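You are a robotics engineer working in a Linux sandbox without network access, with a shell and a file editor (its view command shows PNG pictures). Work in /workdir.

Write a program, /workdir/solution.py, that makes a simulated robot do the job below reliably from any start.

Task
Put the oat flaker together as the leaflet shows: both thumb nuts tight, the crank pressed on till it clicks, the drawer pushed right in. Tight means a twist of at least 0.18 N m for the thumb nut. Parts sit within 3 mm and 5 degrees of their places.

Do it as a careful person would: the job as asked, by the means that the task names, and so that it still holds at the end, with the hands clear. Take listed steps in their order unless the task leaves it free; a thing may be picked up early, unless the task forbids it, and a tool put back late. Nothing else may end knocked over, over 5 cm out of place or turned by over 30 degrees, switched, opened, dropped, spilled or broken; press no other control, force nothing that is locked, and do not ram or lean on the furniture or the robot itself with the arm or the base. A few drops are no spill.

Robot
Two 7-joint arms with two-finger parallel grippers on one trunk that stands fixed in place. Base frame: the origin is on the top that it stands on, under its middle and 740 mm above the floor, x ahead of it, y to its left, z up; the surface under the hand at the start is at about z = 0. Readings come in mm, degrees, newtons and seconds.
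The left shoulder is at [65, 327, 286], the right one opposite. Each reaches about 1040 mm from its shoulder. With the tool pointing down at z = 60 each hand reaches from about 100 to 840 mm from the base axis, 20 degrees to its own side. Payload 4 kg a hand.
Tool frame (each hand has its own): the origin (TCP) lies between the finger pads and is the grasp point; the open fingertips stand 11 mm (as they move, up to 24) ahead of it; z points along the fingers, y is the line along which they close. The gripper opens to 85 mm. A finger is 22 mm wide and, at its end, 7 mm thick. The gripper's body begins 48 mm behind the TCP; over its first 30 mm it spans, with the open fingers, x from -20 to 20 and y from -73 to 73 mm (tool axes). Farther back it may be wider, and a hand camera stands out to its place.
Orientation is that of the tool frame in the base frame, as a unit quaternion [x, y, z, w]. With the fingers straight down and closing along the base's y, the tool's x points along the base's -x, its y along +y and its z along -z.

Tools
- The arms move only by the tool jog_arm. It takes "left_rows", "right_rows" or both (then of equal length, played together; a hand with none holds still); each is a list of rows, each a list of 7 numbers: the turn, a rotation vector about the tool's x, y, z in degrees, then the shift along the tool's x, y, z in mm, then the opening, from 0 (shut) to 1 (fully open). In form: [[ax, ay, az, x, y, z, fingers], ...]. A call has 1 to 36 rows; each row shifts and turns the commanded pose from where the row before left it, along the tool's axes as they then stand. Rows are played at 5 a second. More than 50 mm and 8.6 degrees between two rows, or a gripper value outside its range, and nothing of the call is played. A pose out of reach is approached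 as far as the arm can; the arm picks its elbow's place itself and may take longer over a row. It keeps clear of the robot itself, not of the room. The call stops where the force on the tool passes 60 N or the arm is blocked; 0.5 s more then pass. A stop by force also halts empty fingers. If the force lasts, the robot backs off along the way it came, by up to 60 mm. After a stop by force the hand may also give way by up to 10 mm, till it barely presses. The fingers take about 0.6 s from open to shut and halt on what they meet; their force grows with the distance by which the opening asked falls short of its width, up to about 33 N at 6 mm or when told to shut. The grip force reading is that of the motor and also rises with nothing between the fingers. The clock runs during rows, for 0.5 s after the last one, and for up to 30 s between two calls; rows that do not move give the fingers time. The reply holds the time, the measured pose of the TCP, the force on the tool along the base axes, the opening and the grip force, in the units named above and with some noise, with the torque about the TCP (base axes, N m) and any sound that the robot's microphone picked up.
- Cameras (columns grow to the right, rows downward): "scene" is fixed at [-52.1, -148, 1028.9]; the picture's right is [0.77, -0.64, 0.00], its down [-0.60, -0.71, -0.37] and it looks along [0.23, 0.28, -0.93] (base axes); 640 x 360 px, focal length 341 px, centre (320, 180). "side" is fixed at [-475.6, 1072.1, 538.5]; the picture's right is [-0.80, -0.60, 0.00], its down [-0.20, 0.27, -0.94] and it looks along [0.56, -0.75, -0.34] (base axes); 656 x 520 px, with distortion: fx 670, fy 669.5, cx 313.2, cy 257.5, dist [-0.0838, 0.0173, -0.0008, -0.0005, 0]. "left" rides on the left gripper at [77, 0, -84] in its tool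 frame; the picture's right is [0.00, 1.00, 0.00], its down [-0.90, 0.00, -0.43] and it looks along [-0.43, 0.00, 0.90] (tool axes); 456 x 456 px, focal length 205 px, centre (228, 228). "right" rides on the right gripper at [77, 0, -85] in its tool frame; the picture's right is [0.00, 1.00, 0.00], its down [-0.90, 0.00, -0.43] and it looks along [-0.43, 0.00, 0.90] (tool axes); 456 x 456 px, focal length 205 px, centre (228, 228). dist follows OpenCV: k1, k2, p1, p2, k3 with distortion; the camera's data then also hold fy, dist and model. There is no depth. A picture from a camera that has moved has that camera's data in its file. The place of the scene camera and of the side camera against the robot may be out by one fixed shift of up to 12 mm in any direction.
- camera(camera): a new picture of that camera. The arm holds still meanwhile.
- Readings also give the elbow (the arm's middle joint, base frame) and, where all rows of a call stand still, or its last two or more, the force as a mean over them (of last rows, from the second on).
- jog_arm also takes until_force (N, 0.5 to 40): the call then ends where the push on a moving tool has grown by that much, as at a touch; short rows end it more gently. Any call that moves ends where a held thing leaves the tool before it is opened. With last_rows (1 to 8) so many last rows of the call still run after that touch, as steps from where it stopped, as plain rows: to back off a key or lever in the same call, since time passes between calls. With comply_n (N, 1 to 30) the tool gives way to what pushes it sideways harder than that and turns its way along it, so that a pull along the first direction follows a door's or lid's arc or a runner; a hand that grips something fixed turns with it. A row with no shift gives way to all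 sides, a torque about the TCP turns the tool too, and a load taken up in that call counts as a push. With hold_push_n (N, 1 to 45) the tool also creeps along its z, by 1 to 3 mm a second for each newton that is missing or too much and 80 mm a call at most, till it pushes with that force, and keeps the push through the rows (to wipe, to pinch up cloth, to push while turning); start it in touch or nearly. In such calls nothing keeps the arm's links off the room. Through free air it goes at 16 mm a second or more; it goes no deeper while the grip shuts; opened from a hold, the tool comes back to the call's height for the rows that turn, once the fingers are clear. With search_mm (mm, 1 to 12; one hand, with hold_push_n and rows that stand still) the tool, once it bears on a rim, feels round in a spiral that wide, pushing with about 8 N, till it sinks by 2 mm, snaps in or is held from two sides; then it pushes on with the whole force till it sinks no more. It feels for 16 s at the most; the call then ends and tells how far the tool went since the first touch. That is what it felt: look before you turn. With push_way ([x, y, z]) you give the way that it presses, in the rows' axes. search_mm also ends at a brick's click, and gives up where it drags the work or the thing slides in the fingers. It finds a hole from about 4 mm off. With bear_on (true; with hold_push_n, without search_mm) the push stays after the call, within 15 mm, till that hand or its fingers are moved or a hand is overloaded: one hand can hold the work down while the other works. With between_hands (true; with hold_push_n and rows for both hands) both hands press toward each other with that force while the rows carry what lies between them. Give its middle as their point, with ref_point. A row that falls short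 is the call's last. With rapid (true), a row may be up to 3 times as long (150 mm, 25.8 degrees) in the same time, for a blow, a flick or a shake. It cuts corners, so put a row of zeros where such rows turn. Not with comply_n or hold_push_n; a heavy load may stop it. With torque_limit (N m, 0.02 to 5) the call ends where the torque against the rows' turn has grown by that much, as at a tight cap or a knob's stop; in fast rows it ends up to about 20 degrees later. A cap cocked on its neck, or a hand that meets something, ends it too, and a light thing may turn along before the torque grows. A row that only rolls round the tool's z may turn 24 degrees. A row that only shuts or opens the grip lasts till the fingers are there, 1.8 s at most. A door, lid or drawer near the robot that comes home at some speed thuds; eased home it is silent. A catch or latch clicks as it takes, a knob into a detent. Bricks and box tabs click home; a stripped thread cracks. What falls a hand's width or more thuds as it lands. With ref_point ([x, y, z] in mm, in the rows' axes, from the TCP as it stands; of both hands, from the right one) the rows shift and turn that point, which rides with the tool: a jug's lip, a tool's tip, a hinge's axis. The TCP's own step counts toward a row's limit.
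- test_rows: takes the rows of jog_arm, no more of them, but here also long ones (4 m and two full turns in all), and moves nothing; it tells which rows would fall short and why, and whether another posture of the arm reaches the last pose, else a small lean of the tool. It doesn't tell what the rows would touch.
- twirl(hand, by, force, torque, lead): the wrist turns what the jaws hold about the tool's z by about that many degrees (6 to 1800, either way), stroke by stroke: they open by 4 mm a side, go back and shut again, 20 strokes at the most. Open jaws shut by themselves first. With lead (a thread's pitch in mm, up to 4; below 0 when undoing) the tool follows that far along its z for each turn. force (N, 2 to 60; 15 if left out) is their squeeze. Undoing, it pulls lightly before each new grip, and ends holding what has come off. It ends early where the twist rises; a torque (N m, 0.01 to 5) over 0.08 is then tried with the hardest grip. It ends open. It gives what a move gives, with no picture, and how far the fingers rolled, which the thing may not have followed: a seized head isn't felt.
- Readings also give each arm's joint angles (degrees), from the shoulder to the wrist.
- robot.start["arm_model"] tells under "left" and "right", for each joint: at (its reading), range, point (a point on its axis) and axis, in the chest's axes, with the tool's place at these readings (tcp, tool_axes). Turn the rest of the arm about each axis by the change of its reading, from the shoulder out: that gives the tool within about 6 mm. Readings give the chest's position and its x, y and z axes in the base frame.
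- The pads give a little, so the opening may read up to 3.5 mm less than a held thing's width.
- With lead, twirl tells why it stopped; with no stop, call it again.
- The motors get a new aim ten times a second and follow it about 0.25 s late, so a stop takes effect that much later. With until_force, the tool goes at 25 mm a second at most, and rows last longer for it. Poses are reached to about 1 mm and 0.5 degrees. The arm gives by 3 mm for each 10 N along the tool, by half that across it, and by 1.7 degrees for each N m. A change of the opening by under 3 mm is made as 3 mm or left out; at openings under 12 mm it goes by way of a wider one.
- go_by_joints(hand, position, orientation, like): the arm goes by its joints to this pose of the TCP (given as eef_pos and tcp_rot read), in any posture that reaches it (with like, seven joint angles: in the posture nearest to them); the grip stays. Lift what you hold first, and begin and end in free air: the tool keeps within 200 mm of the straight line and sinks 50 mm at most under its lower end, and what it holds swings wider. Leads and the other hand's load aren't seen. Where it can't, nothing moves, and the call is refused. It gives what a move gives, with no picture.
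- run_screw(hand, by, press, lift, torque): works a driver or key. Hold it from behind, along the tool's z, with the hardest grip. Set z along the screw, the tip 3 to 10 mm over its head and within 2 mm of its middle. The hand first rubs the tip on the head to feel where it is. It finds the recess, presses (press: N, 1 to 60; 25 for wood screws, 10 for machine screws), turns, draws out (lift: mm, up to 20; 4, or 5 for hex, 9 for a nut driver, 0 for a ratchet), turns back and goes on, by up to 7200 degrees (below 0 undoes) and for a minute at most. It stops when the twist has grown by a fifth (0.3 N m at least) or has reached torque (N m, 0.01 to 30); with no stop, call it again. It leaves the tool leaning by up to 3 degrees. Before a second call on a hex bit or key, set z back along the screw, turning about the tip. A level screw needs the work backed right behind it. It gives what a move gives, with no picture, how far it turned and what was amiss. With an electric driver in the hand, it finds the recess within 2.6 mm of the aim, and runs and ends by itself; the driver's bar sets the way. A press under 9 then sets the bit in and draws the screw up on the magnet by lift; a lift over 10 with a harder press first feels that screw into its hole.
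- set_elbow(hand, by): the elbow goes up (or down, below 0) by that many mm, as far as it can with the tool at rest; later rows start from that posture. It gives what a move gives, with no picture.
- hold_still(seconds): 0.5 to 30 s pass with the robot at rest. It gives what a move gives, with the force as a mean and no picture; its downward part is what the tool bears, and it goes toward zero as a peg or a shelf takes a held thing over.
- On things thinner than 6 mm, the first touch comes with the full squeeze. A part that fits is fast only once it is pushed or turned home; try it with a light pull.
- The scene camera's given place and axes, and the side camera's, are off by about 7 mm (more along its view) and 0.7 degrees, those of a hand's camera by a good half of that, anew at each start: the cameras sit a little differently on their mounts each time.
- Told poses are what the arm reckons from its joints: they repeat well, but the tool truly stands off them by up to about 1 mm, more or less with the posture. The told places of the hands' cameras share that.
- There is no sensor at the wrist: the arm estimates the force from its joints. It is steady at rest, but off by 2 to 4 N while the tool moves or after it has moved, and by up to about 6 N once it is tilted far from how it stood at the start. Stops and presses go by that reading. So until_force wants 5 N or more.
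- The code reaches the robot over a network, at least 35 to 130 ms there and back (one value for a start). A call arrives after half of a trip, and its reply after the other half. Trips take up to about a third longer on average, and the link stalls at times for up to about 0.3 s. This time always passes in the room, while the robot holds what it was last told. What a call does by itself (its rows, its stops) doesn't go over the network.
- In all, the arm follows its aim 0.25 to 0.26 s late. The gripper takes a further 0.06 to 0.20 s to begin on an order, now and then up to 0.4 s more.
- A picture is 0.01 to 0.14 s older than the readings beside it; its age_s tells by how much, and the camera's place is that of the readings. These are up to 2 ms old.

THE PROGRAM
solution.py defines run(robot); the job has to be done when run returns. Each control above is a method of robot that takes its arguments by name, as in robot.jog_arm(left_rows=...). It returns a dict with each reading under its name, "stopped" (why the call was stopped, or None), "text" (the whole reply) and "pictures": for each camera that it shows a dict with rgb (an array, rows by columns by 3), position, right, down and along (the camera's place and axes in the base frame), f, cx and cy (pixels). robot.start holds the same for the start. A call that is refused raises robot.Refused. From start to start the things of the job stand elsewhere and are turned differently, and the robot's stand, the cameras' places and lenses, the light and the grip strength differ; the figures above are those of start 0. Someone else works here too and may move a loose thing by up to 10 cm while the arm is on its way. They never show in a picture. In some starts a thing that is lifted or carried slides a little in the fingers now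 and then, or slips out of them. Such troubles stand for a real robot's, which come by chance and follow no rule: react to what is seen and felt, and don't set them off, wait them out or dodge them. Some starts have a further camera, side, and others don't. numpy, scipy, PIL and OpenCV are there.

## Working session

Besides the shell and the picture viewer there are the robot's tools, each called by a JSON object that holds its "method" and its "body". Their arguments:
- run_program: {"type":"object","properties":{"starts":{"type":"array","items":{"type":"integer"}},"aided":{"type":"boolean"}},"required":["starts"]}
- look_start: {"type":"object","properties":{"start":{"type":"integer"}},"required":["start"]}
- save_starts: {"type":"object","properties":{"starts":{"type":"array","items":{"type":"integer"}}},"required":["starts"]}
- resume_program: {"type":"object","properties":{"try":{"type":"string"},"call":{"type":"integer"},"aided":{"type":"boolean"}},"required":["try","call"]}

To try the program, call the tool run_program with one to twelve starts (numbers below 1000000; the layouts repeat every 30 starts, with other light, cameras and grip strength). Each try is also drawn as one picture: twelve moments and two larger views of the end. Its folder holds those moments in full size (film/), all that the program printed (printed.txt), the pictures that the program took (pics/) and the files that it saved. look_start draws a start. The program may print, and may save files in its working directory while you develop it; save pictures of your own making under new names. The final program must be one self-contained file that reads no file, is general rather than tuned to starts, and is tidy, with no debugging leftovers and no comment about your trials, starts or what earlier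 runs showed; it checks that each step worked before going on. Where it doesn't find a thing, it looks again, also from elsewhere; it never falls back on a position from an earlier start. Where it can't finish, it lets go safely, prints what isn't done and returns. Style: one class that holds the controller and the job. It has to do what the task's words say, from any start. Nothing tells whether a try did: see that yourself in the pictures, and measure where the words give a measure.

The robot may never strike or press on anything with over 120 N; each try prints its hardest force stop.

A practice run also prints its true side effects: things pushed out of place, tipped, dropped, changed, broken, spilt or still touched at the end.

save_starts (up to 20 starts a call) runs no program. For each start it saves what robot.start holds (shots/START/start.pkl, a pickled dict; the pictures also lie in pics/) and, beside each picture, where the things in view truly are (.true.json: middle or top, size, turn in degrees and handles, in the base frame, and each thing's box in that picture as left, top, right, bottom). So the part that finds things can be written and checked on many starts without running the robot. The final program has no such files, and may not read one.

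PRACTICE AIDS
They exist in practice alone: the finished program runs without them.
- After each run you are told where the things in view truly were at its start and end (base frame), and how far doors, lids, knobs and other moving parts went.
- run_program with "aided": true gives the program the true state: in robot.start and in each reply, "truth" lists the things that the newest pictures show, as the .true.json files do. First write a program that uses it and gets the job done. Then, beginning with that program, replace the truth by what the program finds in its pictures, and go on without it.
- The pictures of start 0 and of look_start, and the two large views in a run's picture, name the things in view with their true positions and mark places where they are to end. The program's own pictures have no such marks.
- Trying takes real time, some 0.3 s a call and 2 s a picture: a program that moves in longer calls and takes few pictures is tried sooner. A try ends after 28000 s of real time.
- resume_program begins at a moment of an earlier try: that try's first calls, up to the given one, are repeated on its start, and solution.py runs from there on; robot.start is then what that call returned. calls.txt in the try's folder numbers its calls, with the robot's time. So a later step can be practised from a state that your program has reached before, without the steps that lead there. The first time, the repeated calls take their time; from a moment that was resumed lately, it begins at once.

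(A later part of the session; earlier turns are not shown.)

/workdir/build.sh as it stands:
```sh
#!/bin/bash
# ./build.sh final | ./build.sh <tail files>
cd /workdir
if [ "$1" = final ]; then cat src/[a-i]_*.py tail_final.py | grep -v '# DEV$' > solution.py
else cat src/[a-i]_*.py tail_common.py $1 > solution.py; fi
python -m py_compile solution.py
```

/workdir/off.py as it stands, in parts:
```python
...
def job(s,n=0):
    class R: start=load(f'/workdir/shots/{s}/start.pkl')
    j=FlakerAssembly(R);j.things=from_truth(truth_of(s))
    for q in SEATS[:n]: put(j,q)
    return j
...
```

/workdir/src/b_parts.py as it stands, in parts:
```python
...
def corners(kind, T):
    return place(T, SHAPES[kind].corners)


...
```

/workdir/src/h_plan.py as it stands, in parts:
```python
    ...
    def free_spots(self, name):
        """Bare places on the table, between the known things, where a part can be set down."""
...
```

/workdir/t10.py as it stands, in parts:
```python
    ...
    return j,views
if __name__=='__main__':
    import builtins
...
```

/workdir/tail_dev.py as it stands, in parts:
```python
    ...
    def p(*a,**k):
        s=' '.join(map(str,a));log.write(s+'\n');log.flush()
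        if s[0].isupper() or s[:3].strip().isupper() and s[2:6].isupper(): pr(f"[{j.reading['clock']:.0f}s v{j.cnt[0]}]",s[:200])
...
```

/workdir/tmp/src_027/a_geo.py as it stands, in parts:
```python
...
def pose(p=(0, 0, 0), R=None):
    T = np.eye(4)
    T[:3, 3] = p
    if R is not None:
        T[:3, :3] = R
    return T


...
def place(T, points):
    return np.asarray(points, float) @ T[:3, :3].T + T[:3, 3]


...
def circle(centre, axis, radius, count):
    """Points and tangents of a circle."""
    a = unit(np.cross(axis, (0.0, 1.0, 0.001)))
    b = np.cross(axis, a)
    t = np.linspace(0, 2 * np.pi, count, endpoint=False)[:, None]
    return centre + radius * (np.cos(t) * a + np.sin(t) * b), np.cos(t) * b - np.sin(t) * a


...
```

```bash
cd /workdir && cat src/g_look.py src/h_plan.py
```

```text
    # ------------------------------------------------------------ looking

    def snap(self, hand, mask_load=False):
        """A picture from a hand's camera, with the gripper (and, if asked, what it holds) masked out."""
        held = self.arms[hand].held
        view = make_view(self.robot.camera(camera=hand)["pictures"][hand], self.arms[hand].mount)
        view.hand, view.tool = hand, self.tool(hand)
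        load = [corners(KINDS[held.name], held.grip)] if held and mask_load else []
        for solid in gripper_solids(self.width(hand))[:7] + load:
            hull = cv2.convexHull(project(view, place(view.tool, solid))[0].round().astype(np.int32))
            mask = cv2.fillConvexPoly(np.zeros(view.free.shape, np.uint8), hull, 1)
            view.free &= cv2.dilate(mask, np.ones((5, 5), np.uint8)) == 0
        return view

    def look_from(self, hand, eye, azimuth, lean):
        """A picture from a place, looking toward an azimuth and so far from straight down; None if out of reach."""
        R = turn(Z, azimuth) @ turn(Y, CAMERA_LEAN - lean) @ POINTING_DOWN
        T = pose(np.subtract(eye, R @ CAMERA_PLACE), R)
        if not self.posture(hand, T) or self.hand_room([T], FULL_OPENING) < 20:
            return None
        self.use(hand)
        try:
            self.travel(hand, T)
        except Trouble as trouble:
            print("  LOOK FAILED", trouble)  # DEV
            return None
        self.open_wide(hand)
        return self.snap(hand)

    def look_at(self, hand, target, distance, azimuth, lean):
        """A picture of a point from about so far off, or None."""
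        for stretch in (1, 1.25, 1.55):
            eye = target + stretch * distance * turn(Z, azimuth) @ turn(Y, -lean) @ Z
            view = self.look_from(hand, eye, azimuth, lean + 8)
            if view:
                return view
        return None

    def survey(self, round_number=0):
        """Pictures of the whole table from high over everything; each round looks from other places."""
        views = []
        for hand, (x, y, z, azimuth, lean) in itertools.product(HANDS[::-1], SURVEY):
            side = self.arms[hand].side
            eye = (x + 45 * round_number, side * (y - 40 * round_number), z)
            views.append(self.look_from(hand, eye, side * (azimuth + 15 * round_number), lean))
        return [view for view in views if view]

    def look_around(self, point, distance=260):
        """Pictures of a place from several sides, taken by the nearer hand if it can."""
        views = []
        for hand in HANDS[::1 if point[1] > 0 else -1]:
            side = self.arms[hand].side
            facing = (side * heading(-self.arms[hand].aim[:3, 0]) + 30) % 360 - 30
            for azimuth in (15, 100, 185, 275)[::1 if facing < 145 else -1]:
                view = self.look_at(hand, point, distance, side * azimuth, 22)
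                views += [view] if view else []
            if len(views) >= 3:
                break
        return views

    # ------------------------------------------------------------ knowing where things are

    def others(self, *names):
        return [thing for name, thing in self.things.items() if name not in names]

    def neighbours(self, name):
        return screens(self.others(name), self.things[name].pose)

    def find_large_things(self, views):
        self.things = {}
        fine, coarse = (make_chart(views, REACH_LOW, REACH_HIGH, cell) for cell in (4, 8))
        for name, kind, chart in [(board, "board", fine) for board in BOARDS] + [("frame", "rough frame", fine),
                                                                                 ("leaflet", "leaflet", coarse)]:
            found = search(kind, chart, [0], self.others())
            if found and found[0].score > 0.3:
                self.things[name] = Rec(kind=KINDS.get(name, name), pose=found[0].pose, score=found[0].score)

    def calibrate(self, hand):
        """Finds how the hand's camera truly sits by looking at the frame from all round; returns the pictures."""
        arm, frame = self.arms[hand], self.things["frame"]
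        top = place(frame.pose, (0, 0, 110))
        views = [self.look_at(hand, top, 195, arm.side * azimuth, lean)
                 for azimuth, lean in ((270, 30), (200, 8), (140, 36), (110, 20), (80, 5), (20, 22))]
        views = [view for view in views if view]
        if len(views) < 3:
            raise Trouble("the frame is out of reach")
        T, mount, score = fit_mount(SHAPES["frame"], frame.pose, views)
        print(hand, "camera", gap(np.eye(4), mount), "frame", T[:3, 3], round(score, 2), len(views))  # DEV
        if score < 0.42:
            raise Trouble("the frame is not where it seemed to be")
        frame.pose, arm.mount = T, mount
        return views

    def get_bearings(self, round_number):
        """Finds the frame, the mounts of the hand cameras, and then everything else."""
        views = self.survey(round_number)
        self.find_large_things(views)
        if "frame" not in self.things:
            raise Trouble("the frame is nowhere to be seen")
        boards = sorted((self.things[name].pose[:3, 3] for name in BOARDS if name in self.things), key=lambda p: -p[1])
        for hand, board in itertools.zip_longest(HANDS, boards):
            views += self.calibrate(hand)
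            if board is not None:
                views += self.look_around(board + 20 * Z)
        for view in views:
            view.pose = view.told @ self.arms[view.hand].mount
        self.take_stock(views)

    def take_stock(self, views, centre=None, wanted=None, bar=0.75):
        """Finds the boards and loose parts afresh: those round a centre, or else all of them.

        A thing counts as found if it is seen at least so well (bar) as it was at first.  One that is
        not keeps its last known place, unless it is the wanted one; that may also lie on the frame.
        """
        def affected(name):
            return centre is None or name not in self.things or np.linalg.norm((self.things[name].pose[:3, 3] - centre)[:2]) < 170

        low, high = (REACH_LOW, REACH_HIGH) if centre is None else (centre[:2] - 290, centre[:2] + 290)
        fine, coarse = (make_chart(views, low, high, cell) for cell in (2.5, 4))
        names = [name for name in SEARCH_ORDER if name not in self.fitted and affected(name)]
        before = {name: self.things.pop(name) for name in names if name in self.things}
        for name in names:
            kind = KINDS[name]
            known = self.others() if kind == "board" else self.others(*BOARDS)
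            floors, guesses = FLOORS.get(kind, (0, BOARD_TOP)), [t.pose for t in before.values() if t.kind == kind]
            if wanted and name == wanted.name and centre is not None:
                floors += FRAME_FLOORS if np.linalg.norm(place(inv(self.things["frame"].pose), centre)[:2]) < 150 else ()
            found = search(kind, coarse if kind == "board" else fine, floors, known, guesses)[:1]
            print("  stock", name, found and round(found[0].score, 2), found and self.error(kind, found[0].pose))  # DEV
            found = [seen for seen in found if seen.score > bar * self.usual_scores.get(kind, 0.55)]
            found += [t for n, t in before.items() if t.kind == kind and not (wanted and n == wanted.name)
                      and not any(overlap(t, other) for other in known)]
            if found:
                self.things[name] = found[0]
                self.usual_scores.setdefault(kind, min(found[0].score, 0.7))
        for name in set(BOARDS) & set(self.things):
            if any(overlap(self.things[name], thing) for thing in self.others(*BOARDS, "leaflet")):
                print("  BOARD DROPPED")  # DEV
                del self.things[name]

    def seek(self, seat):
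        """Looks for a part where it was last, on its seat, and then all over the table."""
        name, views = seat.name, []
        if name in self.things:
            centre = self.things[name].pose[:3, 3] * (1, 1, 0) + 20 * Z
            over_frame = np.linalg.norm(place(inv(self.things["frame"].pose), centre)[:2]) < 110
            views = self.look_around(centre + 70 * over_frame * Z)
            if over_frame and self.see_frame(views) and self.see_on_seat(seat, views) is not None:
                return
            self.take_stock(views, centre, seat)
        if name not in self.things:
            self.take_stock(views + self.survey(self.setbacks % 3), wanted=seat, bar=0.55)
            centre = self.things.get(name, self.things["frame"]).pose[:3, 3]
            self.take_stock(self.look_around(centre + 30 * Z), centre, seat, 0.75 - 0.02 * self.setbacks)
        if name not in self.things:
            raise Trouble(f"the {name} is nowhere to be seen")

    def move_frame(self, T):
        shift = T @ inv(self.things["frame"].pose)
        for name in ["frame"] + self.fitted:
            self.things[name].pose = shift @ self.things[name].pose

    def see_frame(self, views):
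        """Corrects the place of the frame and the fitted parts; False if the pictures show that it is not there."""
        setting = SHAPES["frame"], self.things["frame"].pose, views, (1.2, 1.2, 0.7, 0.15, 0.15, 0.6)
        seen = fit(*setting, (3, 2, 1.5, 1.2, 1), self.neighbours("frame"))
        if seen.count < 80:
            return True
        if seen.score < 0.6:
            seen = max(seen, refine(*setting, self.neighbours("frame"), 4.5), key=lambda f: f.score)
        print("  frame", gap(self.things["frame"].pose, seen.pose), round(seen.score, 2), seen.count, self.error("frame", seen.pose))  # DEV
        if seen.score > 0.42:
            self.move_frame(seen.pose)
        return seen.score > 0.42

    def find_frame_again(self, hand):
        """Looks for a frame that has been moved, without turning the hand."""
        centre, high, views = self.things["frame"].pose[:2, 3], raised(self.arms[hand].aim, 300), []
        for x, y in ((0, 0), (60, 0), (-30, 60), (-30, -60)):
            if self.posture(hand, shifted(high, (x, y, 0))):
                self.travel(hand, shifted(high, (x, y, 0)))
                views.append(self.snap(hand, mask_load=True))
        for seen in search("rough frame", make_chart(views, centre - 180, centre + 180, 4), [0], [], [self.things["frame"].pose])[:4]:
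            last = self.things["frame"].pose
            self.move_frame(seen.pose)
            if self.see_frame(views):
                return
            self.move_frame(last)
        raise Trouble("the frame is nowhere to be seen")

    def see_held(self, hand, view):
        """Finds how the part sits in the fingers; tells whether it has slid."""
        held = self.arms[hand].held
        thing = self.things[held.name]
        pivot = 2 if thing.kind == "crank" else 20
        seen = fit_in_hand(SHAPES[thing.kind], view.tool @ held.grip, view, self.neighbours(held.name), pivot)
        grip = inv(view.tool) @ seen.pose
        print("  held", gap(held.grip, grip), round(seen.score, 2), seen.count, self.error(thing.kind, seen.pose))  # DEV
        if seen.score < 0.3:
            self.follow(hand, [self.arms[hand].aim] * 4)
            return True
        shift, twist = apart(held.grip, grip)
        held.grip, thing.pose = grip, seen.pose
        return shift > 1.2 or twist > 2

    def see_lying(self, name, views):
        """Corrects the place of a loose part from close by."""
        thing = self.things[name]
        seen = examine(thing.kind, thing.pose, views, self.neighbours(name), 6)
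        print("  lying", name, gap(thing.pose, seen.pose), round(seen.score, 2), "of", round(thing.score, 2), self.error(thing.kind, seen.pose))  # DEV
        if seen.score < max(0.72 - 0.08 * self.setbacks, 0.5) * min(thing.score, 0.75):
            raise Trouble(f"the {name} is not where it was")
        thing.pose = seen.pose

    def see_on_seat(self, seat, views):
        """How far a part that has entered its seat is from being home; None if it is not seen there."""
        form, way = SHAPES[seat.kind], self.way(seat)
        others = screens(self.others(seat.name), self.in_frame(seat.pose))
        swings = range(-165, 181, 15) if seat.kind == "crank" else [0]
        moves = grid(np.arange(-2, seat.depth - 2), [-5, 0, 5] if seat.kind == "crank" else [0])
        steps = np.c_[-moves[:, :1] * way, moves[:, 1:] * way]
        starts = []
        for home in (self.in_frame(seat.pose @ spin(X, swing)) for swing in swings):
            scores = match(form, home, views, steps, others)
            starts += [(scores.max(), nudged(home, step)) for step in peaks(steps, scores, 3, 3)]
        starts = [T for _, T in sorted(starts, key=lambda start: -start[0])[:6]]
        starts += [shifted(self.in_frame(seat.pose), -short * way) for short in {0, seat.short}]
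        fits = [fit(form, T, views, (1.5, 1.5, 1, 0.7, 0.7, 1.5), (3, 2, 1.5, 1.2, 1), others) for T in starts]
        seen = max(fits, key=lambda f: f.score)
        offset = (self.in_frame(seat.pose) - seen.pose)[:3, 3]
        print("  seat", seat.name, offset @ self.things["frame"].pose[:3, :3], round(seen.score, 2), seen.count, self.error(seat.kind, seen.pose))  # DEV
        if seen.score < 0.4 or np.linalg.norm(np.cross(offset, way)) > (6 if seat.kind == "drawer" else 3.5):
            return None
        self.things[seat.name] = Rec(kind=seat.kind, pose=seen.pose, score=seen.score)
        if seat.name not in self.fitted:
            self.fitted.append(seat.name)
        return float(offset @ way)

    def inspect(self, seat, expected=0.0):
        """How far a part is from being home; looks from all round unless one look shows what is expected."""
        short = None
        if seat.way[2]:
            self.open_wide(self.hand)
            views = [self.snap(self.hand)]
            short = self.see_on_seat(seat, views) if self.see_frame(views) else None
        if short is None or abs(short - expected) > TOLERANCE:
            views = self.look_around(middle(seat.kind, self.in_frame(seat.pose)) - (expected + 40 * seat.way[1]) * self.way(seat), 200)
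            if not self.see_frame(views):
                self.find_frame_again(self.hand)
                raise Trouble("the frame has been moved")
            short = self.see_on_seat(seat, views)
        if short is None:
            self.fitted.remove(seat.name)
            raise Trouble(f"the {seat.name} is not on its seat")
        return short

    # ------------------------------------------------------------ choosing a grasp

    def in_frame(self, T):
        return self.things["frame"].pose @ T

    def way(self, seat):
        return self.things["frame"].pose[:3, :3] @ seat.way

    def plan(self, name, goals, approach, most_lean, room=0.8, hands=HANDS):
        """The best hand and grasp for bringing a part to one of the goals (pose, cost), or None.

        approach holds the shifts from a goal that the hand passes on its way in.
        """
        thing = self.things[name]
        pairs = []
        for grasp in grasps(thing.kind, thing.pose):
            grasp.relative = inv(thing.pose) @ grasp.tool
            for goal, cost in goals:
                tool = goal @ grasp.relative
                lean = angle_between(tool[:3, 2], -Z)
                if lean <= most_lean:
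                    pairs.append((cost + grasp.cost + (lean / 30) ** 2, grasp, goal, tool))
        known, best = {}, None

        def effort(hand, T):
            key = hand, (T[:3] * (9, 9, 9, 0.2)).round().astype(int).tobytes()
            if key not in known:
                known[key] = self.posture(hand, T)
            return known[key]

        for base_cost, grasp, goal, tool in sorted(pairs, key=lambda pair: pair[0]):
            if best and base_cost > best.cost:
                break
            for hand in hands:
                stops = grasp.tool, shifted(grasp.tool, 110 * Z), shifted(tool, approach[0]), shifted(tool, approach[-1])
                if not all(effort(hand, T) for T in stops):
                    continue
                take, put = effort(hand, stops[0]), effort(hand, stops[2])
                across = max(0, -self.arms[hand].side * grasp.tool[1, 3]) / 120
                cost = base_cost + take.cost + put.cost + across + abs(take.joints - put.joints).max() / 150
                cost += sum(3.0 for h, T in self.failed_grasps if h == hand and max(apart(T, grasp.tool)) < 12)
                if best and cost > best.cost:
                    continue
                if grasp.opening is None:
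                    grasp.opening = self.approach_opening(name, grasp)
                if grasp.opening and self.hand_room([shifted(tool, by) for by in approach], grasp.width + 5, (name,)) > room:
                    best = Rec(cost=cost, hand=hand, grasp=grasp, goal=goal)
        return best

    def approach_opening(self, name, grasp):
        """The widest useful opening with which the hand gets down to a grasp, or 0."""
        if self.hand_room([grasp.tool], grasp.width, (name,)) > 0.8:
            for spare in (22, 15, 9):
                opening = min(grasp.width + spare, FULL_OPENING)
                if self.hand_room([shifted(grasp.tool, d * Z) for d in (0, 15, 35)], opening) > 1.5:
                    return opening
        return 0

    def plan_fitting(self, seat):
        goals = [(self.in_frame(seat.pose @ S), cost) for S, cost in variants(seat.kind)]
        approach = [-d * self.way(seat) for d in np.linspace(seat.short, seat.depth + 20, 4)]
        return self.plan(seat.name, goals, approach, 46, seat.room, seat.hands)

    def free_spots(self, name):
        """Bare places on the table, between the known things, where a part can be set down."""
        def distance(points, spot):
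            return -cv2.pointPolygonTest(cv2.convexHull(points[:, :2].astype(np.float32)), tuple(spot[:2]), True)

        outlines = [corners(t.kind, t.pose) for t in self.others(name)]
        table = np.vstack([c[c[:, 2] < 10] for c in outlines] + [arm.shoulder for arm in self.arms.values()])
        size = radius(KINDS[name])
        spots, scores = grid(range(200, 520, 20), range(-460, 461, 20), [0]), []
        for spot in spots:
            spare = min(distance(c, spot) - min(c[:, 2].max(), 120) / 4 for c in outlines) - size
            usable = spare > 10 and distance(table, spot) < -size / 2
            scores.append(min(spare, 70) / 30 - np.linalg.norm(spot - (340, 0, 0)) / 100 if usable else -np.inf)
        return peaks(spots, np.array(scores), 3, 90)

    def plan_detour(self, seat):
        """The best way to set a part down so that it can be taken again more handily, or None."""
        thing = self.things[seat.name]
        lies = RESTS[thing.kind]
        now = max(lies, key=lambda lie: lie.pose[2, :3] @ thing.pose[2, :3])
        lie = next(lie for lie in lies if lie.rank == max(now.rank - 1, 0))
        start, goals = thing.pose, []
        for spot, yaw in itertools.product(self.free_spots(seat.name), range(0, 360, 30)):
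            thing.pose = resting(thing.kind, lie, spot, yaw)
            if yaw < lie.period or lie.period > 1:
                onward = Rec(cost=0) if lie.rank else self.plan_fitting(seat)
            if onward:
                goals.append((thing.pose, onward.cost))
        thing.pose = start
        return self.plan(seat.name, goals, [d * Z for d in (0, 15, 50)], 61)
```

```bash
cd /workdir && cat src/i_work.py tail_common.py tail_dev.py tail_final.py
```

```text
    # ------------------------------------------------------------ picking and placing

    def pick(self, name, option):
        hand, grasp = option.hand, option.grasp
        arm, thing = self.use(hand), self.things[name]
        self.failed_grasps.append((hand, grasp.tool))
        self.open_wide(hand)
        rise = 35 + np.ptp(corners(thing.kind, thing.pose)[:, 2]) / 2
        self.travel(hand, shifted(grasp.tool, (rise + 40) * Z))
        views = [self.snap(hand)]
        self.feel_to(hand, shifted(grasp.tool, rise * Z))
        views.append(self.snap(hand))
        planned = thing.pose
        self.see_lying(name, views)
        if thing.kind in ("nut", "hopper"):
            thing.pose = thing.pose @ spin(Z, rotvec((inv(thing.pose) @ planned)[:3, :3])[2])
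        tool = thing.pose @ grasp.relative
        arm.opening = grasp.opening
        self.follow(hand, between(arm.aim, shifted(tool, rise * Z), 5, 3) + [shifted(tool, rise * Z)] * 2)
        self.feel_to(hand, tool)
        self.set_fingers(hand, 0)
        print("picked", name, hand, "lean", grasp.lean, "width", self.width(hand), self.joints(hand))  # DEV
        if not max(grasp.width - 4.5, 1.5) < self.width(hand) < grasp.width + 2.5:
            self.set_fingers(hand, grasp.opening)
            raise Trouble(f"the fingers missed the {name}")
        self.failed_grasps.pop()
        arm.held = Rec(name=name, grip=inv(self.tool(hand)) @ thing.pose, width=self.width(hand), lay=thing.pose)
        arm.held.grip[1, 3] = inv(grasp.relative)[1, 3]
        points = place(thing.pose, SHAPES[thing.kind].points)
        lift = next((h for h in range(16, 64, 6) if self.room(points + h * Z, (name,)) > 4), 64)
        self.glide(hand, shifted(arm.aim, lift * Z), 6)

    def feel_to(self, hand, goal, step=5.0):
        """Moves slowly along a way that ought to be free."""
        stopped = self.glide(hand, goal, step, until_force=10)
        if stopped and apart(self.tool(hand), goal)[0] > 3:
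            raise Trouble(f"the {hand} hand met something")

    def release(self, hand, spare=7):
        arm = self.arms[hand]
        width, arm.held = arm.held.width, None
        self.set_fingers(hand, width + spare)
        self.glide(hand, shifted(arm.aim, 45 * Z), 10)

    def set_down(self, hand, goal):
        """Lays the held part on the table."""
        arm = self.arms[hand]
        self.travel(hand, shifted(goal @ inv(arm.held.grip), 25 * Z))
        self.see_held(hand, self.snap(hand))
        tool = goal @ inv(arm.held.grip)
        self.feel_to(hand, shifted(tool, 12 * Z))
        self.glide(hand, shifted(tool, -2 * Z), 2, until_force=6)
        self.release(hand, 12)

    def put_away(self, hand):
        """Lays the held part down on a bare place, the same way up as it lay before."""
        held = self.arms[hand].held
        lie, options = Rec(pose=pose(R=held.lay[:3, :3])), [(20.0, held.lay)]
        for spot, yaw in itertools.product(self.free_spots(held.name), range(0, 360, 30)):
            goal = resting(KINDS[held.name], lie, spot, yaw)
            tool = goal @ inv(held.grip)
            plan = self.posture(hand, tool)
            if plan and self.hand_room([tool], held.width + 12, (held.name,)) > -2:
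                options.append((plan.cost + abs(plan.joints - self.joints(hand)).max() / 40, goal))
        self.set_down(hand, min(options, key=lambda option: option[0])[1])

    def line_up(self, hand, seat, variant):
        """Holds the part just off its seat and corrects its place by sight; returns the seated tool pose."""
        arm = self.arms[hand]

        def hover(distance, rise=0):
            return shifted(self.in_frame(variant) @ inv(arm.held.grip), rise * Z - (seat.depth + distance) * self.way(seat))

        rise = 15 * seat.way[1]
        if apart(arm.aim, hover(15))[0] > 12 or apart(arm.aim, hover(15))[1] > 8:
            self.travel(hand, hover(15, rise))
        for look in range(5):
            view = self.snap(hand)
            slid = self.see_held(hand, view)
            if not self.see_frame([view]):
                self.find_frame_again(hand)
                self.travel(hand, hover(15, rise))
                continue
            self.feel_to(hand, hover(6))
            if look and not slid:
                break
        return hover(-seat.depth)

    def left_to_go(self, hand, tool, way):
        return (tool - self.tool(hand))[:3, 3] @ way

    def insert(self, hand, seat, variant):
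        """Brings the held part into its seat, looking again after each miss."""
        arm = self.arms[hand]
        for aside in (0, 0, 1.2, -1.2):
            tool = self.line_up(hand, seat, variant)
            way = self.way(seat)
            tool = shifted(tool, aside * unit(np.cross(way, tool[:3, 1] if seat.way[2] or seat.way[0] else Z)))
            beyond = -seat.short if seat.kind in ("long roller", "drawer") else 3
            enough = seat.short + min(3.5, 0.5 * (seat.depth - seat.short))
            self.glide(hand, shifted(tool, -self.left_to_go(hand, tool, way) * way), 3)
            stopped = self.glide(hand, shifted(tool, beyond * way), 2.5, until_force=7)
            print("  insert left", round(self.left_to_go(hand, tool, way), 1), "off", gap(tool, self.tool(hand))[:3], self.force(hand), bool(stopped))  # DEV
            if self.left_to_go(hand, tool, way) > enough and seat.feel:
                self.follow(hand, [arm.aim] * 3, hold_push_n=7, search_mm=seat.feel, push_way=(way @ arm.aim[:3, :3]).tolist())
                print("  search:", self.reading["stopped"], gap(tool, self.tool(hand)), self.force(hand))  # DEV
            if self.left_to_go(hand, tool, way) < enough:
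                return
            self.glide(hand, shifted(arm.aim, (self.left_to_go(hand, tool, way) - seat.depth - 8) * way), 4)
        raise Trouble(f"the {seat.name} does not go in")

    def bring(self, seat):
        """Takes a part to its seat, setting it down to grip it anew where that is needed."""
        for _ in range(4):
            option = self.plan_fitting(seat)
            detour = self.plan_detour(seat) if option is None or option.cost > 6 else None
            print("== plan", seat.name, [o and (o.hand, round(float(o.cost), 1), o.grasp.lean) for o in (option, detour)], self.reading["clock"])  # DEV
            if detour and (option is None or detour.cost + 2 < option.cost):
                self.pick(seat.name, detour)
                self.set_down(detour.hand, detour.goal)
            elif option:
                variant = inv(self.things["frame"].pose) @ option.goal
                self.pick(seat.name, option)
                self.clicked = False
                self.insert(option.hand, seat, variant)
                if seat.kind == "crank":
                    self.press_crank(seat)
                self.release(option.hand)
                return self.fitted.append(seat.name)
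            else:
                break
        raise Trouble(f"there is no way to take hold of the {seat.name}")

    # ------------------------------------------------------------ driving parts home

    def screw_down(self, seat, short):
        """Turns a nut that sits on its stud until it is tight, and tries it once more."""
        def grip(yaw, above):
            height = seat.pose[2, 3] + above + 4.5 + fingertip(27)
            return pose(np.r_[self.things[seat.name].pose[:2, 3], height], turn(Z, yaw) @ POINTING_DOWN)

        plans = [(self.posture(hand, grip(yaw, 0)), hand, yaw) for hand in HANDS for yaw in range(0, 360, 30)]
        plans = [(plan.cost + (hand != self.hand) + abs(plan.joints[6]) / 200, hand, yaw) for plan, hand, yaw in plans if plan]
        if not plans:
            raise Trouble(f"the {seat.name} is out of reach")
        _, hand, yaw = min(plans)
        arm = self.use(hand)
        self.travel(hand, grip(yaw, 45))
        short = self.inspect(seat, short)
        rolled, tight = 0.0, False
        for _ in range(12):
            arm.opening = 40
            self.feel_to(hand, grip(heading(-arm.aim[:3, 0]), max(short - PITCH * rolled / 360, 0)))
            stopped = self.call("twirl", hand=hand, by=720, lead=PITCH, torque=NUT_TORQUE)
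            arm.aim, arm.opening = self.tool(hand), self.width(hand)
            rolled += self.reading["fingers rolled"]
            print("  twirl", stopped, rolled, self.joints(hand))  # DEV
            if stopped and "torque asked for" not in stopped:
                raise Trouble(stopped)
            if stopped and tight and self.reading["fingers rolled"] < 20:
                return self.feel_to(hand, shifted(arm.aim, 40 * Z))
            tight = bool(stopped)
        raise Trouble(f"the {seat.name} does not get tight")

    def plan_push(self, hand, point, way, run=0.0):
        """The cost and the pose in which the edge of the shut fingertips ends a level push at a point."""
        aside = np.cross(Z, way)
        options = [(np.inf, None)]
        for lean, swing, facing in itertools.product((15, 25, 35, 45, 55, 65), (0, -20, 20, -40, 40), (1, -1)):
            R = turn(way, swing) @ turn(aside, -lean) @ np.c_[facing * way, -facing * aside, -Z]
            T = pose(point - R @ (11 * facing, 0, fingertip(0)), R)
            plans = [self.posture(hand, shifted(T, by)) for by in (8 * way, -(run + 15) * way, 90 * Z - (run + 15) * way)]
            if all(plans) and self.hand_room([shifted(T, -d * way) for d in (9, 25, run + 15)], 0, ("drawer",) * (run > 0)) > 5:
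                options.append((max(plan.cost for plan in plans[:2]) + ((lean - 45) / 25) ** 2 + (swing / 25) ** 2, T))
        return min(options, key=lambda option: option[0])

    def ready_to_push(self, hand, T, back):
        """Brings the shut fingers to a place some way back from where the push ends."""
        if T is None:
            raise Trouble(f"the {hand} hand has no room to push")
        self.set_fingers(hand, 0)
        self.travel(hand, shifted(T, back))

    def move_both(self, goals):
        """Commands poses that the hands are to strain toward rather than reach."""
        stopped = self.call("jog_arm", **{hand + "_rows": self.rows(hand, [goal] * 3) for hand, goal in goals.items()})
        for hand, goal in goals.items():
            self.arms[hand].aim = self.tool(hand) if stopped else goal
        return stopped

    def press_crank(self, seat):
        """Presses the held crank on till it clicks, while the left hand pushes back as the frame begins to slide."""
        way = self.way(seat)
        ways = {"right": way}
        backing = self.plan_push("left", place(self.things["frame"].pose, (-57, -SLOT_Y, AXLE_HEIGHT)), -way)[1]
        if backing is not None and not self.clicked:
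            self.ready_to_push("left", backing, 12 * way)
            self.feel_to("left", shifted(backing, 2 * way), 3)
            self.glide("left", shifted(backing, -2 * way), 1, until_force=5)
            ways["left"] = -way
        idle = {hand: Rec(force=self.force(hand), tool=self.tool(hand)) for hand in ways}
        for _ in range(22):
            if self.clicked or (idle["right"].force - self.force("right")) @ way > 44:
                break
            steps = {hand: 2 * (hand == "right" or self.left_to_go(hand, idle[hand].tool, -way) > 0.3) for hand in ways}
            if self.move_both({hand: shifted(self.arms[hand].aim, steps[hand] * ways[hand]) for hand in ways}):
                break
            print("  press", np.array([[(idle[h].force - self.force(h)) @ ways[h], -self.left_to_go(h, idle[h].tool, ways[h])] for h in ways]).ravel(), self.force("right"), self.width("right"), self.reading["right_grasp_force"], gap(idle["right"].tool, self.tool("right")))  # DEV
            if self.left_to_go("right", idle["right"].tool, way) < -12:
                break
        for _ in range(2):
            self.move_both({hand: self.tool(hand) for hand in ways})
        print("  relaxed", self.force("right"), self.force("left"))  # DEV
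        if "left" in ways:
            self.glide("left", shifted(self.arms["left"].aim, 15 * way), 5)
        if not self.clicked:
            self.glide("right", shifted(self.arms["right"].aim, -(seat.depth + 15) * way), 4)
            raise Trouble("the crank did not click")

    def push_drawer(self, seat, short):
        """Pushes the drawer in by its knob until it meets the back wall."""
        way, knob = self.way(seat), place(self.in_frame(seat.pose), (0, -67.2, 27.5))
        options = {hand: self.plan_push(hand, knob, way, max(short, 1)) for hand in HANDS}
        hand = min(HANDS, key=lambda hand: options[hand][0] + (hand != self.hand))
        home = options[hand][1]
        arm = self.use(hand)
        self.ready_to_push(hand, home, -(short + 12) * way)
        stopped = self.glide(hand, shifted(home, -5 * way), 4, until_force=12)
        print("  drawer", stopped, self.left_to_go(hand, home, way), self.force(hand))  # DEV
        stopped = self.glide(hand, shifted(home, 3 * way), 1, until_force=6)
        print("  drawer", stopped, self.left_to_go(hand, home, way), self.force(hand))  # DEV
        self.glide(hand, shifted(arm.aim, -15 * way), 5)

    # ------------------------------------------------------------ the job

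    def clear_hands(self):
        """Lays down whatever is held and lifts the empty hands off the work."""
        self.call("hold_still", seconds=1.5)
        for hand, arm in self.arms.items():
            self.check_grip(hand)
            if arm.held:
                self.put_away(hand)
            if not arm.parked and arm.aim[2, 3] < 240:
                self.glide(hand, shifted(arm.aim, 60 * Z), 10, until_force=15)

    def fit_part(self, seat):
        """One go at getting a part home."""
        if seat.name not in self.fitted:
            self.bring(seat)
        drive = {"nut": self.screw_down, "drawer": self.push_drawer}.get(seat.kind)
        if drive:
            drive(seat, self.inspect(seat, seat.short))
        if self.inspect(seat) > TOLERANCE:
            if not drive:
                self.fitted.remove(seat.name)
            raise Trouble(f"the {seat.name} is not fully home")

    def complete(self, seat):
        """Gets a part home, taking stock and going at it again after each setback."""
        self.failed_grasps = []
        for self.setbacks in range(8):
            try:
                if self.setbacks:
                    self.clear_hands()
                if seat.name not in self.fitted and (self.setbacks or seat.name not in self.things):
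                    self.seek(seat)
                return self.fit_part(seat)
            except Trouble as trouble:
                print(f"Setback with the {seat.name}: {trouble}")
        raise Trouble(f"the {seat.name} could not be fitted")

    def prepare(self):
        for round_number in range(3):
            try:
                return self.get_bearings(round_number)
            except Trouble as trouble:
                print(f"Looking again: {trouble}")
        raise Trouble("the frame could not be found")

    def withdraw(self):
        """Leaves both hands empty and clear of the work, as far as that can be done."""
        for step in (self.clear_hands, self.clear_hands, lambda: self.park(self.hand), lambda: self.park(self.other(self.hand))):
            try:
                step()
            except Trouble as trouble:
                print(f"While withdrawing: {trouble}")

    def run(self):
        to_do = list(SEATS)
        try:
            self.prepare()
            while to_do:
                self.complete(to_do[0])
                del to_do[0]
            print("The oat flaker is assembled.")
        except Trouble as trouble:
            print(f"Stopped because {trouble}. Not done: {', '.join(seat.name for seat in to_do)}.")
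        self.withdraw()




import pickle,traceback
np.set_printoptions(precision=2,suppress=True,linewidth=200)
KIND={'oat flaker frame':'frame','bearing block':'block','roller cover':'cover','oat hopper':'hopper','oat drawer':'drawer','thumb nut':'nut','flaker crank':'crank','oat flaker leaflet':'leaflet','hopper board':'board','roller board':'board'}
def from_truth(truth):
    out={}
    for t in truth:
        n=t['name']
        if 'size' not in t: continue
        T=pose(t['centre'],turn(Z,t['yaw']))
        k=KIND.get(n,n)
        if k not in SHAPES: continue
        if k=='frame': T=T@pose((0,20,-78))
        if k=='short roller': T=T@spin(Z,-90)
        if k=='long roller': T=T@spin(Z,-90)@pose((-14.3,0,0))
        if k=='block': T=T@(spin(Y,180) if t['tilt']>170 else np.eye(4))@pose((0,0,2.7))
        if k=='cover': T=T@pose((0,0,-3))
        if k=='hopper': T=T@pose((0,0,-39))
        if k=='nut': T=T@pose((0,0,-8.7))
        if k=='drawer': T=T@pose((0,10,-23))
        if k=='crank': T=T@spin(Z,5)@pose((-34.5,-29,0))@spin(X,90)
        if k in('leaflet','board'): T[2,3]=0
        name=n if k=='board' else k
        if k in('block','nut'): name=('left ' if 'left '+k not in out else 'right ')+k
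        out[name]=Rec(kind=k,pose=T)
    return out
CENTRE={'frame':(0,-20,78),'long roller':(14.5,0,0),'block':(0,0,-3),'cover':(0,0,3),'hopper':(0,0,39),'nut':(0,0,8.7),'drawer':(0,-10,23),'crank':(33,0,-30)}
def instrument(j,dump=True):
    robot=j.robot;cam=robot.camera;last={}
    def camera(**k):
        r=cam(**k);new=r.get('truth') or []
        old=[t for t in last.get('truth') or [] if 'centre' in t and not any(t['name']==n['name'] and (t['name'] not in('thumb nut','bearing block') or np.linalg.norm(np.subtract(t['centre'],n['centre']))<3) for n in new if 'centre' in n)]
        old=[t for t in old if sum(n['name']==t['name'] for n in new)<2]
        last['truth']=new+old;return r
    robot.camera=camera
    snap=j.snap;cnt=[0]
    def s2(hand,**k):
        v=snap(hand,**k);cnt[0]+=1
        if dump: pickle.dump(dict(view=vars(v)|dict(image=v.image.astype(np.uint8)),things={n:vars(t) for n,t in j.things.items()},hand=hand,held=j.arms[hand].held and vars(j.arms[hand].held),truth=last['truth'],clock=j.reading['clock'],fitted=list(j.fitted),mounts={h:a.mount for h,a in j.arms.items()},opening={h:a.opening for h,a in j.arms.items()}),open(f'v{cnt[0]:03d}.pkl','wb'))
        return v
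    j.snap=s2
    def error(k,T):
        c=place(T,CENTRE.get(k,(0,0,0)))
        ts=[t for t in last.get('truth') or [] if KIND.get(t['name'],t['name'])==k and 'centre' in t]
        if not ts: return f'[v{cnt[0]}]'
        t=min(ts,key=lambda t:np.linalg.norm(c-t['centre']))
        return f"[v{cnt[0]}] err {(c-t['centre']).round(1)} tilt {angle_between(T[:3,0 if k in ROLLERS+('crank',) else 2],Z):.1f}/{t['tilt']}"
    def probe():
        s2('right');F=inv(j.things['frame'].pose)
        print('PROBE',[(place(F,t['centre']).round(1).tolist(),t['tilt']) for t in last['truth'] if t['name']=='flaker crank'])
    j.probe=probe
    j.error=error;j.last=last;j.cnt=cnt
def restore(robot):
    import base64
    d=pickle.loads(base64.b64decode(STATE));j=FlakerAssembly(robot);j.things={n:Rec(**t) for n,t in d['things'].items()};j.fitted=d['fitted']
    for h,a in j.arms.items(): a.mount=d['mounts'][h];a.opening=d.get('opening',{}).get(h,j.width(h))
    if d['held']: j.arms[d['hand']].held=Rec(**d['held']);j.arms[d['hand']].opening=0
    instrument(j);j.last['truth']=robot.start.get('truth');return j
def run(robot):
    import builtins,time
    j=FlakerAssembly(robot);instrument(j);pr=builtins.print;log=open('log.txt','w');t0=time.time()
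    def p(*a,**k):
        s=' '.join(map(str,a));log.write(s+'\n');log.flush()
        if s[0].isupper() or s[:3].strip().isupper() and s[2:6].isupper(): pr(f"[{j.reading['clock']:.0f}s v{j.cnt[0]}]",s[:200])
    builtins.print=p
    try: j.run()
    finally: builtins.print=pr;print('real',round(time.time()-t0),'cpu',round(time.process_time()))
def run(robot):
    FlakerAssembly(robot).run()
```

```bash
cd /workdir && cat off.py t4.py rep.py && ls runs | tail -30 && df -h /workdir | tail -1
```

```text
# offline job object on a saved layout
from bundle import *
import json
exec(compile(''.join(open(f).read() for f in sorted(glob.glob('/workdir/src/[f-i]_*.py'))),'f_job','exec'));exec(open('/workdir/tail_common.py').read())
def truth_of(s):
    out=[]
    for f in sorted(glob.glob(f'/workdir/shots/{s}/pics/*.true.json')):
        d=json.load(open(f));d=d if isinstance(d,list) else d['things']
        for t in d:
            if 'centre' in t and not any(t['name']==o['name'] and t['centre']==o['centre'] for o in out): out.append(t)
    return out
def job(s,n=0):
    class R: start=load(f'/workdir/shots/{s}/start.pkl')
    j=FlakerAssembly(R);j.things=from_truth(truth_of(s))
    for q in SEATS[:n]: put(j,q)
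    return j
def put(j,q): j.things[q.name]=Rec(kind=q.kind,pose=j.in_frame(q.pose));j.fitted.append(q.name)
from off import *
import builtins
for s in map(int,sys.argv[1:]):
    j=job(s);out=[];t0=time.time()
    for q in SEATS:
        if q.name not in j.things: out.append('?');put(j,q);continue
        txt=''
        for k in range(4):
            o=j.plan_fitting(q);d=j.plan_detour(q) if o is None or o.cost>6 else None
            if d and (o is None or d.cost+2<o.cost): txt+=f'[{d.hand[0]}{d.cost:.1f}/{d.grasp.lean}@{d.goal[0,3]:.0f},{d.goal[1,3]:.0f}]';j.things[q.name].pose=d.goal
            else: break
        if txt or o is None or o.cost>4.5: out.append(q.name+':'+txt+('NONE' if o is None else f'{o.hand[0]}{o.cost:.1f}/{o.grasp.lean}'))
        put(j,q)
    F=j.things['frame'].pose
    for h,p,w,run in(('left',(-57,-18.5,100),X,0),('right',(88,-18.5,100),-X,0),('left',(0,-69.7,41.5),Y,52),('right',(0,-69.7,41.5),Y,52)):
        c,T=j.plan_push(h,place(F,p),F[:3,:3]@w,run);out.append('NO' if T is None else f'{c:.1f}')
    print(s,' '.join(out),f'{time.time()-t0:.0f}s',flush=True)
def rep(f,*pairs):
    f=f if '.' in f else next(__import__('glob').iglob(f'/workdir/src/{f}_*.py'));s=open(f).read()
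    for a,b in zip(pairs[::2],pairs[1::2]):
        if s.count(a)!=1: print('!!!',s.count(a),'matches in',f,':',a[:70])
        else: s=s.replace(a,b)
    open(f,'w').write(s)
def fn(f,name,new):
    "replace (or delete) a whole def"
    import re
    f=next(__import__('glob').iglob(f'/workdir/src/{f}_*.py'));s=open(f).read()
    m=re.search(r'^( *)def '+name+r'\(.*\n(?:(?:\1 .*)?\n)*',s,re.M)
    if not m: return print('!!! no def',name)
    tail=m.group(0)[len(m.group(0).rstrip('\n')):]
    open(f,'w').write(s[:m.start()]+(new.strip('\n')+tail if new else '')+s[m.end():])
027_start1
027_start11
027_start2
027_start20
027_start21
027_start25
027_start3
027_start8
028_start1
028_start11
028_start20
028_start21
028_start22
028_start27
028_start3
028_start36
028_start47
028_start8
029_start60
029_start61
029_start62
029_start63
029_start64
029_start65
029_start66
029_start67
029_start68
029_start69
029_start70
029_start71
/dev/vda        252G  5.3G   76G   7% /
```

```bash
cd /workdir && ./build.sh tail_dev.py && time python t4.py 1 13 20 22 27 23 28
```

```text
1 cover:l10.0/-45 drawer:[r6.0/-36@429,-205]r0.3/0 0.9 2.1 NO 1.3 8s
13 right block:NONE drawer:[l3.1/0@469,-105]r0.2/0 1.0 0.6 1.6 0.8 5s
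20 long roller:l4.8/-20 drawer:NONE 0.7 0.5 4.2 3.3 6s
22 crank:r4.7/30 drawer:NONE 2.9 0.5 4.0 6.9 13s
27 long roller:NONE crank:r6.6/45 drawer:NONE 0.1 0.2 NO NO 45s
23 drawer:[r4.1/-30@429,-145]r0.3/0 0.9 1.7 NO 0.9 6s
28 drawer:[r4.4/-30@409,-145]r0.2/0 0.3 1.5 2.6 0.2 6s
real	1m30.272s
user	2m37.215s
sys	0m0.099s
```

```bash
cd /workdir && cat > top.py <<'E'
from off import *
def top(j,spots=(),extra=()):
    S=0.55;W,H=int(1500*S),int(950*S)
    im=np.full((H,W,3),235,np.uint8)
    def px(p): p=np.atleast_2d(p);return np.c_[(750-p[:,1])*S,(800-p[:,0])*S].astype(np.int32)
    for x in range(0,800,100): cv2.line(im,tuple(px([x,750])[0]),tuple(px([x,-750])[0]),(210,210,210),1)
    for y in range(-700,701,100): cv2.line(im,tuple(px([-150,y])[0]),tuple(px([800,y])[0]),(210,210,210),1)
    for n,t in j.things.items():
        c=corners(t.kind,t.pose);cv2.polylines(im,[cv2.convexHull(px(c))],True,(0,0,0),1)
        cv2.putText(im,n[:7],tuple(px(t.pose[:3,3])[0]),0,0.35,(0,0,200),1)
        if n in('frame','drawer','leaflet'): cv2.arrowedLine(im,tuple(px(t.pose[:3,3])[0]),tuple(px(place(t.pose,(0,-150,0)))[0]),(0,150,0),1)
    for a in j.arms.values(): cv2.circle(im,tuple(px(a.shoulder)[0]),int(50*S),(200,0,0),1)
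    cv2.circle(im,tuple(px([0,0])[0]),int(55*S),(200,0,0),1)
    for s in spots: cv2.circle(im,tuple(px(s)[0]),5,(0,0,255),-1)
    return im
if __name__=='__main__':
    ims=[]
    for s in map(int,sys.argv[1:]):
        j=job(s);im=top(j,j.free_spots('drawer'));cv2.putText(im,str(s),(10,30),0,1,(0,0,0),2);ims.append(im)
    while len(ims)%2: ims.append(ims[0]*0)
    cv2.imwrite('tmp/top.png',np.vstack([np.hstack(ims[i:i+2]) for i in range(0,len(ims),2)]))
E
python top.py 13 20 22 27
```

```text
(no output)
```

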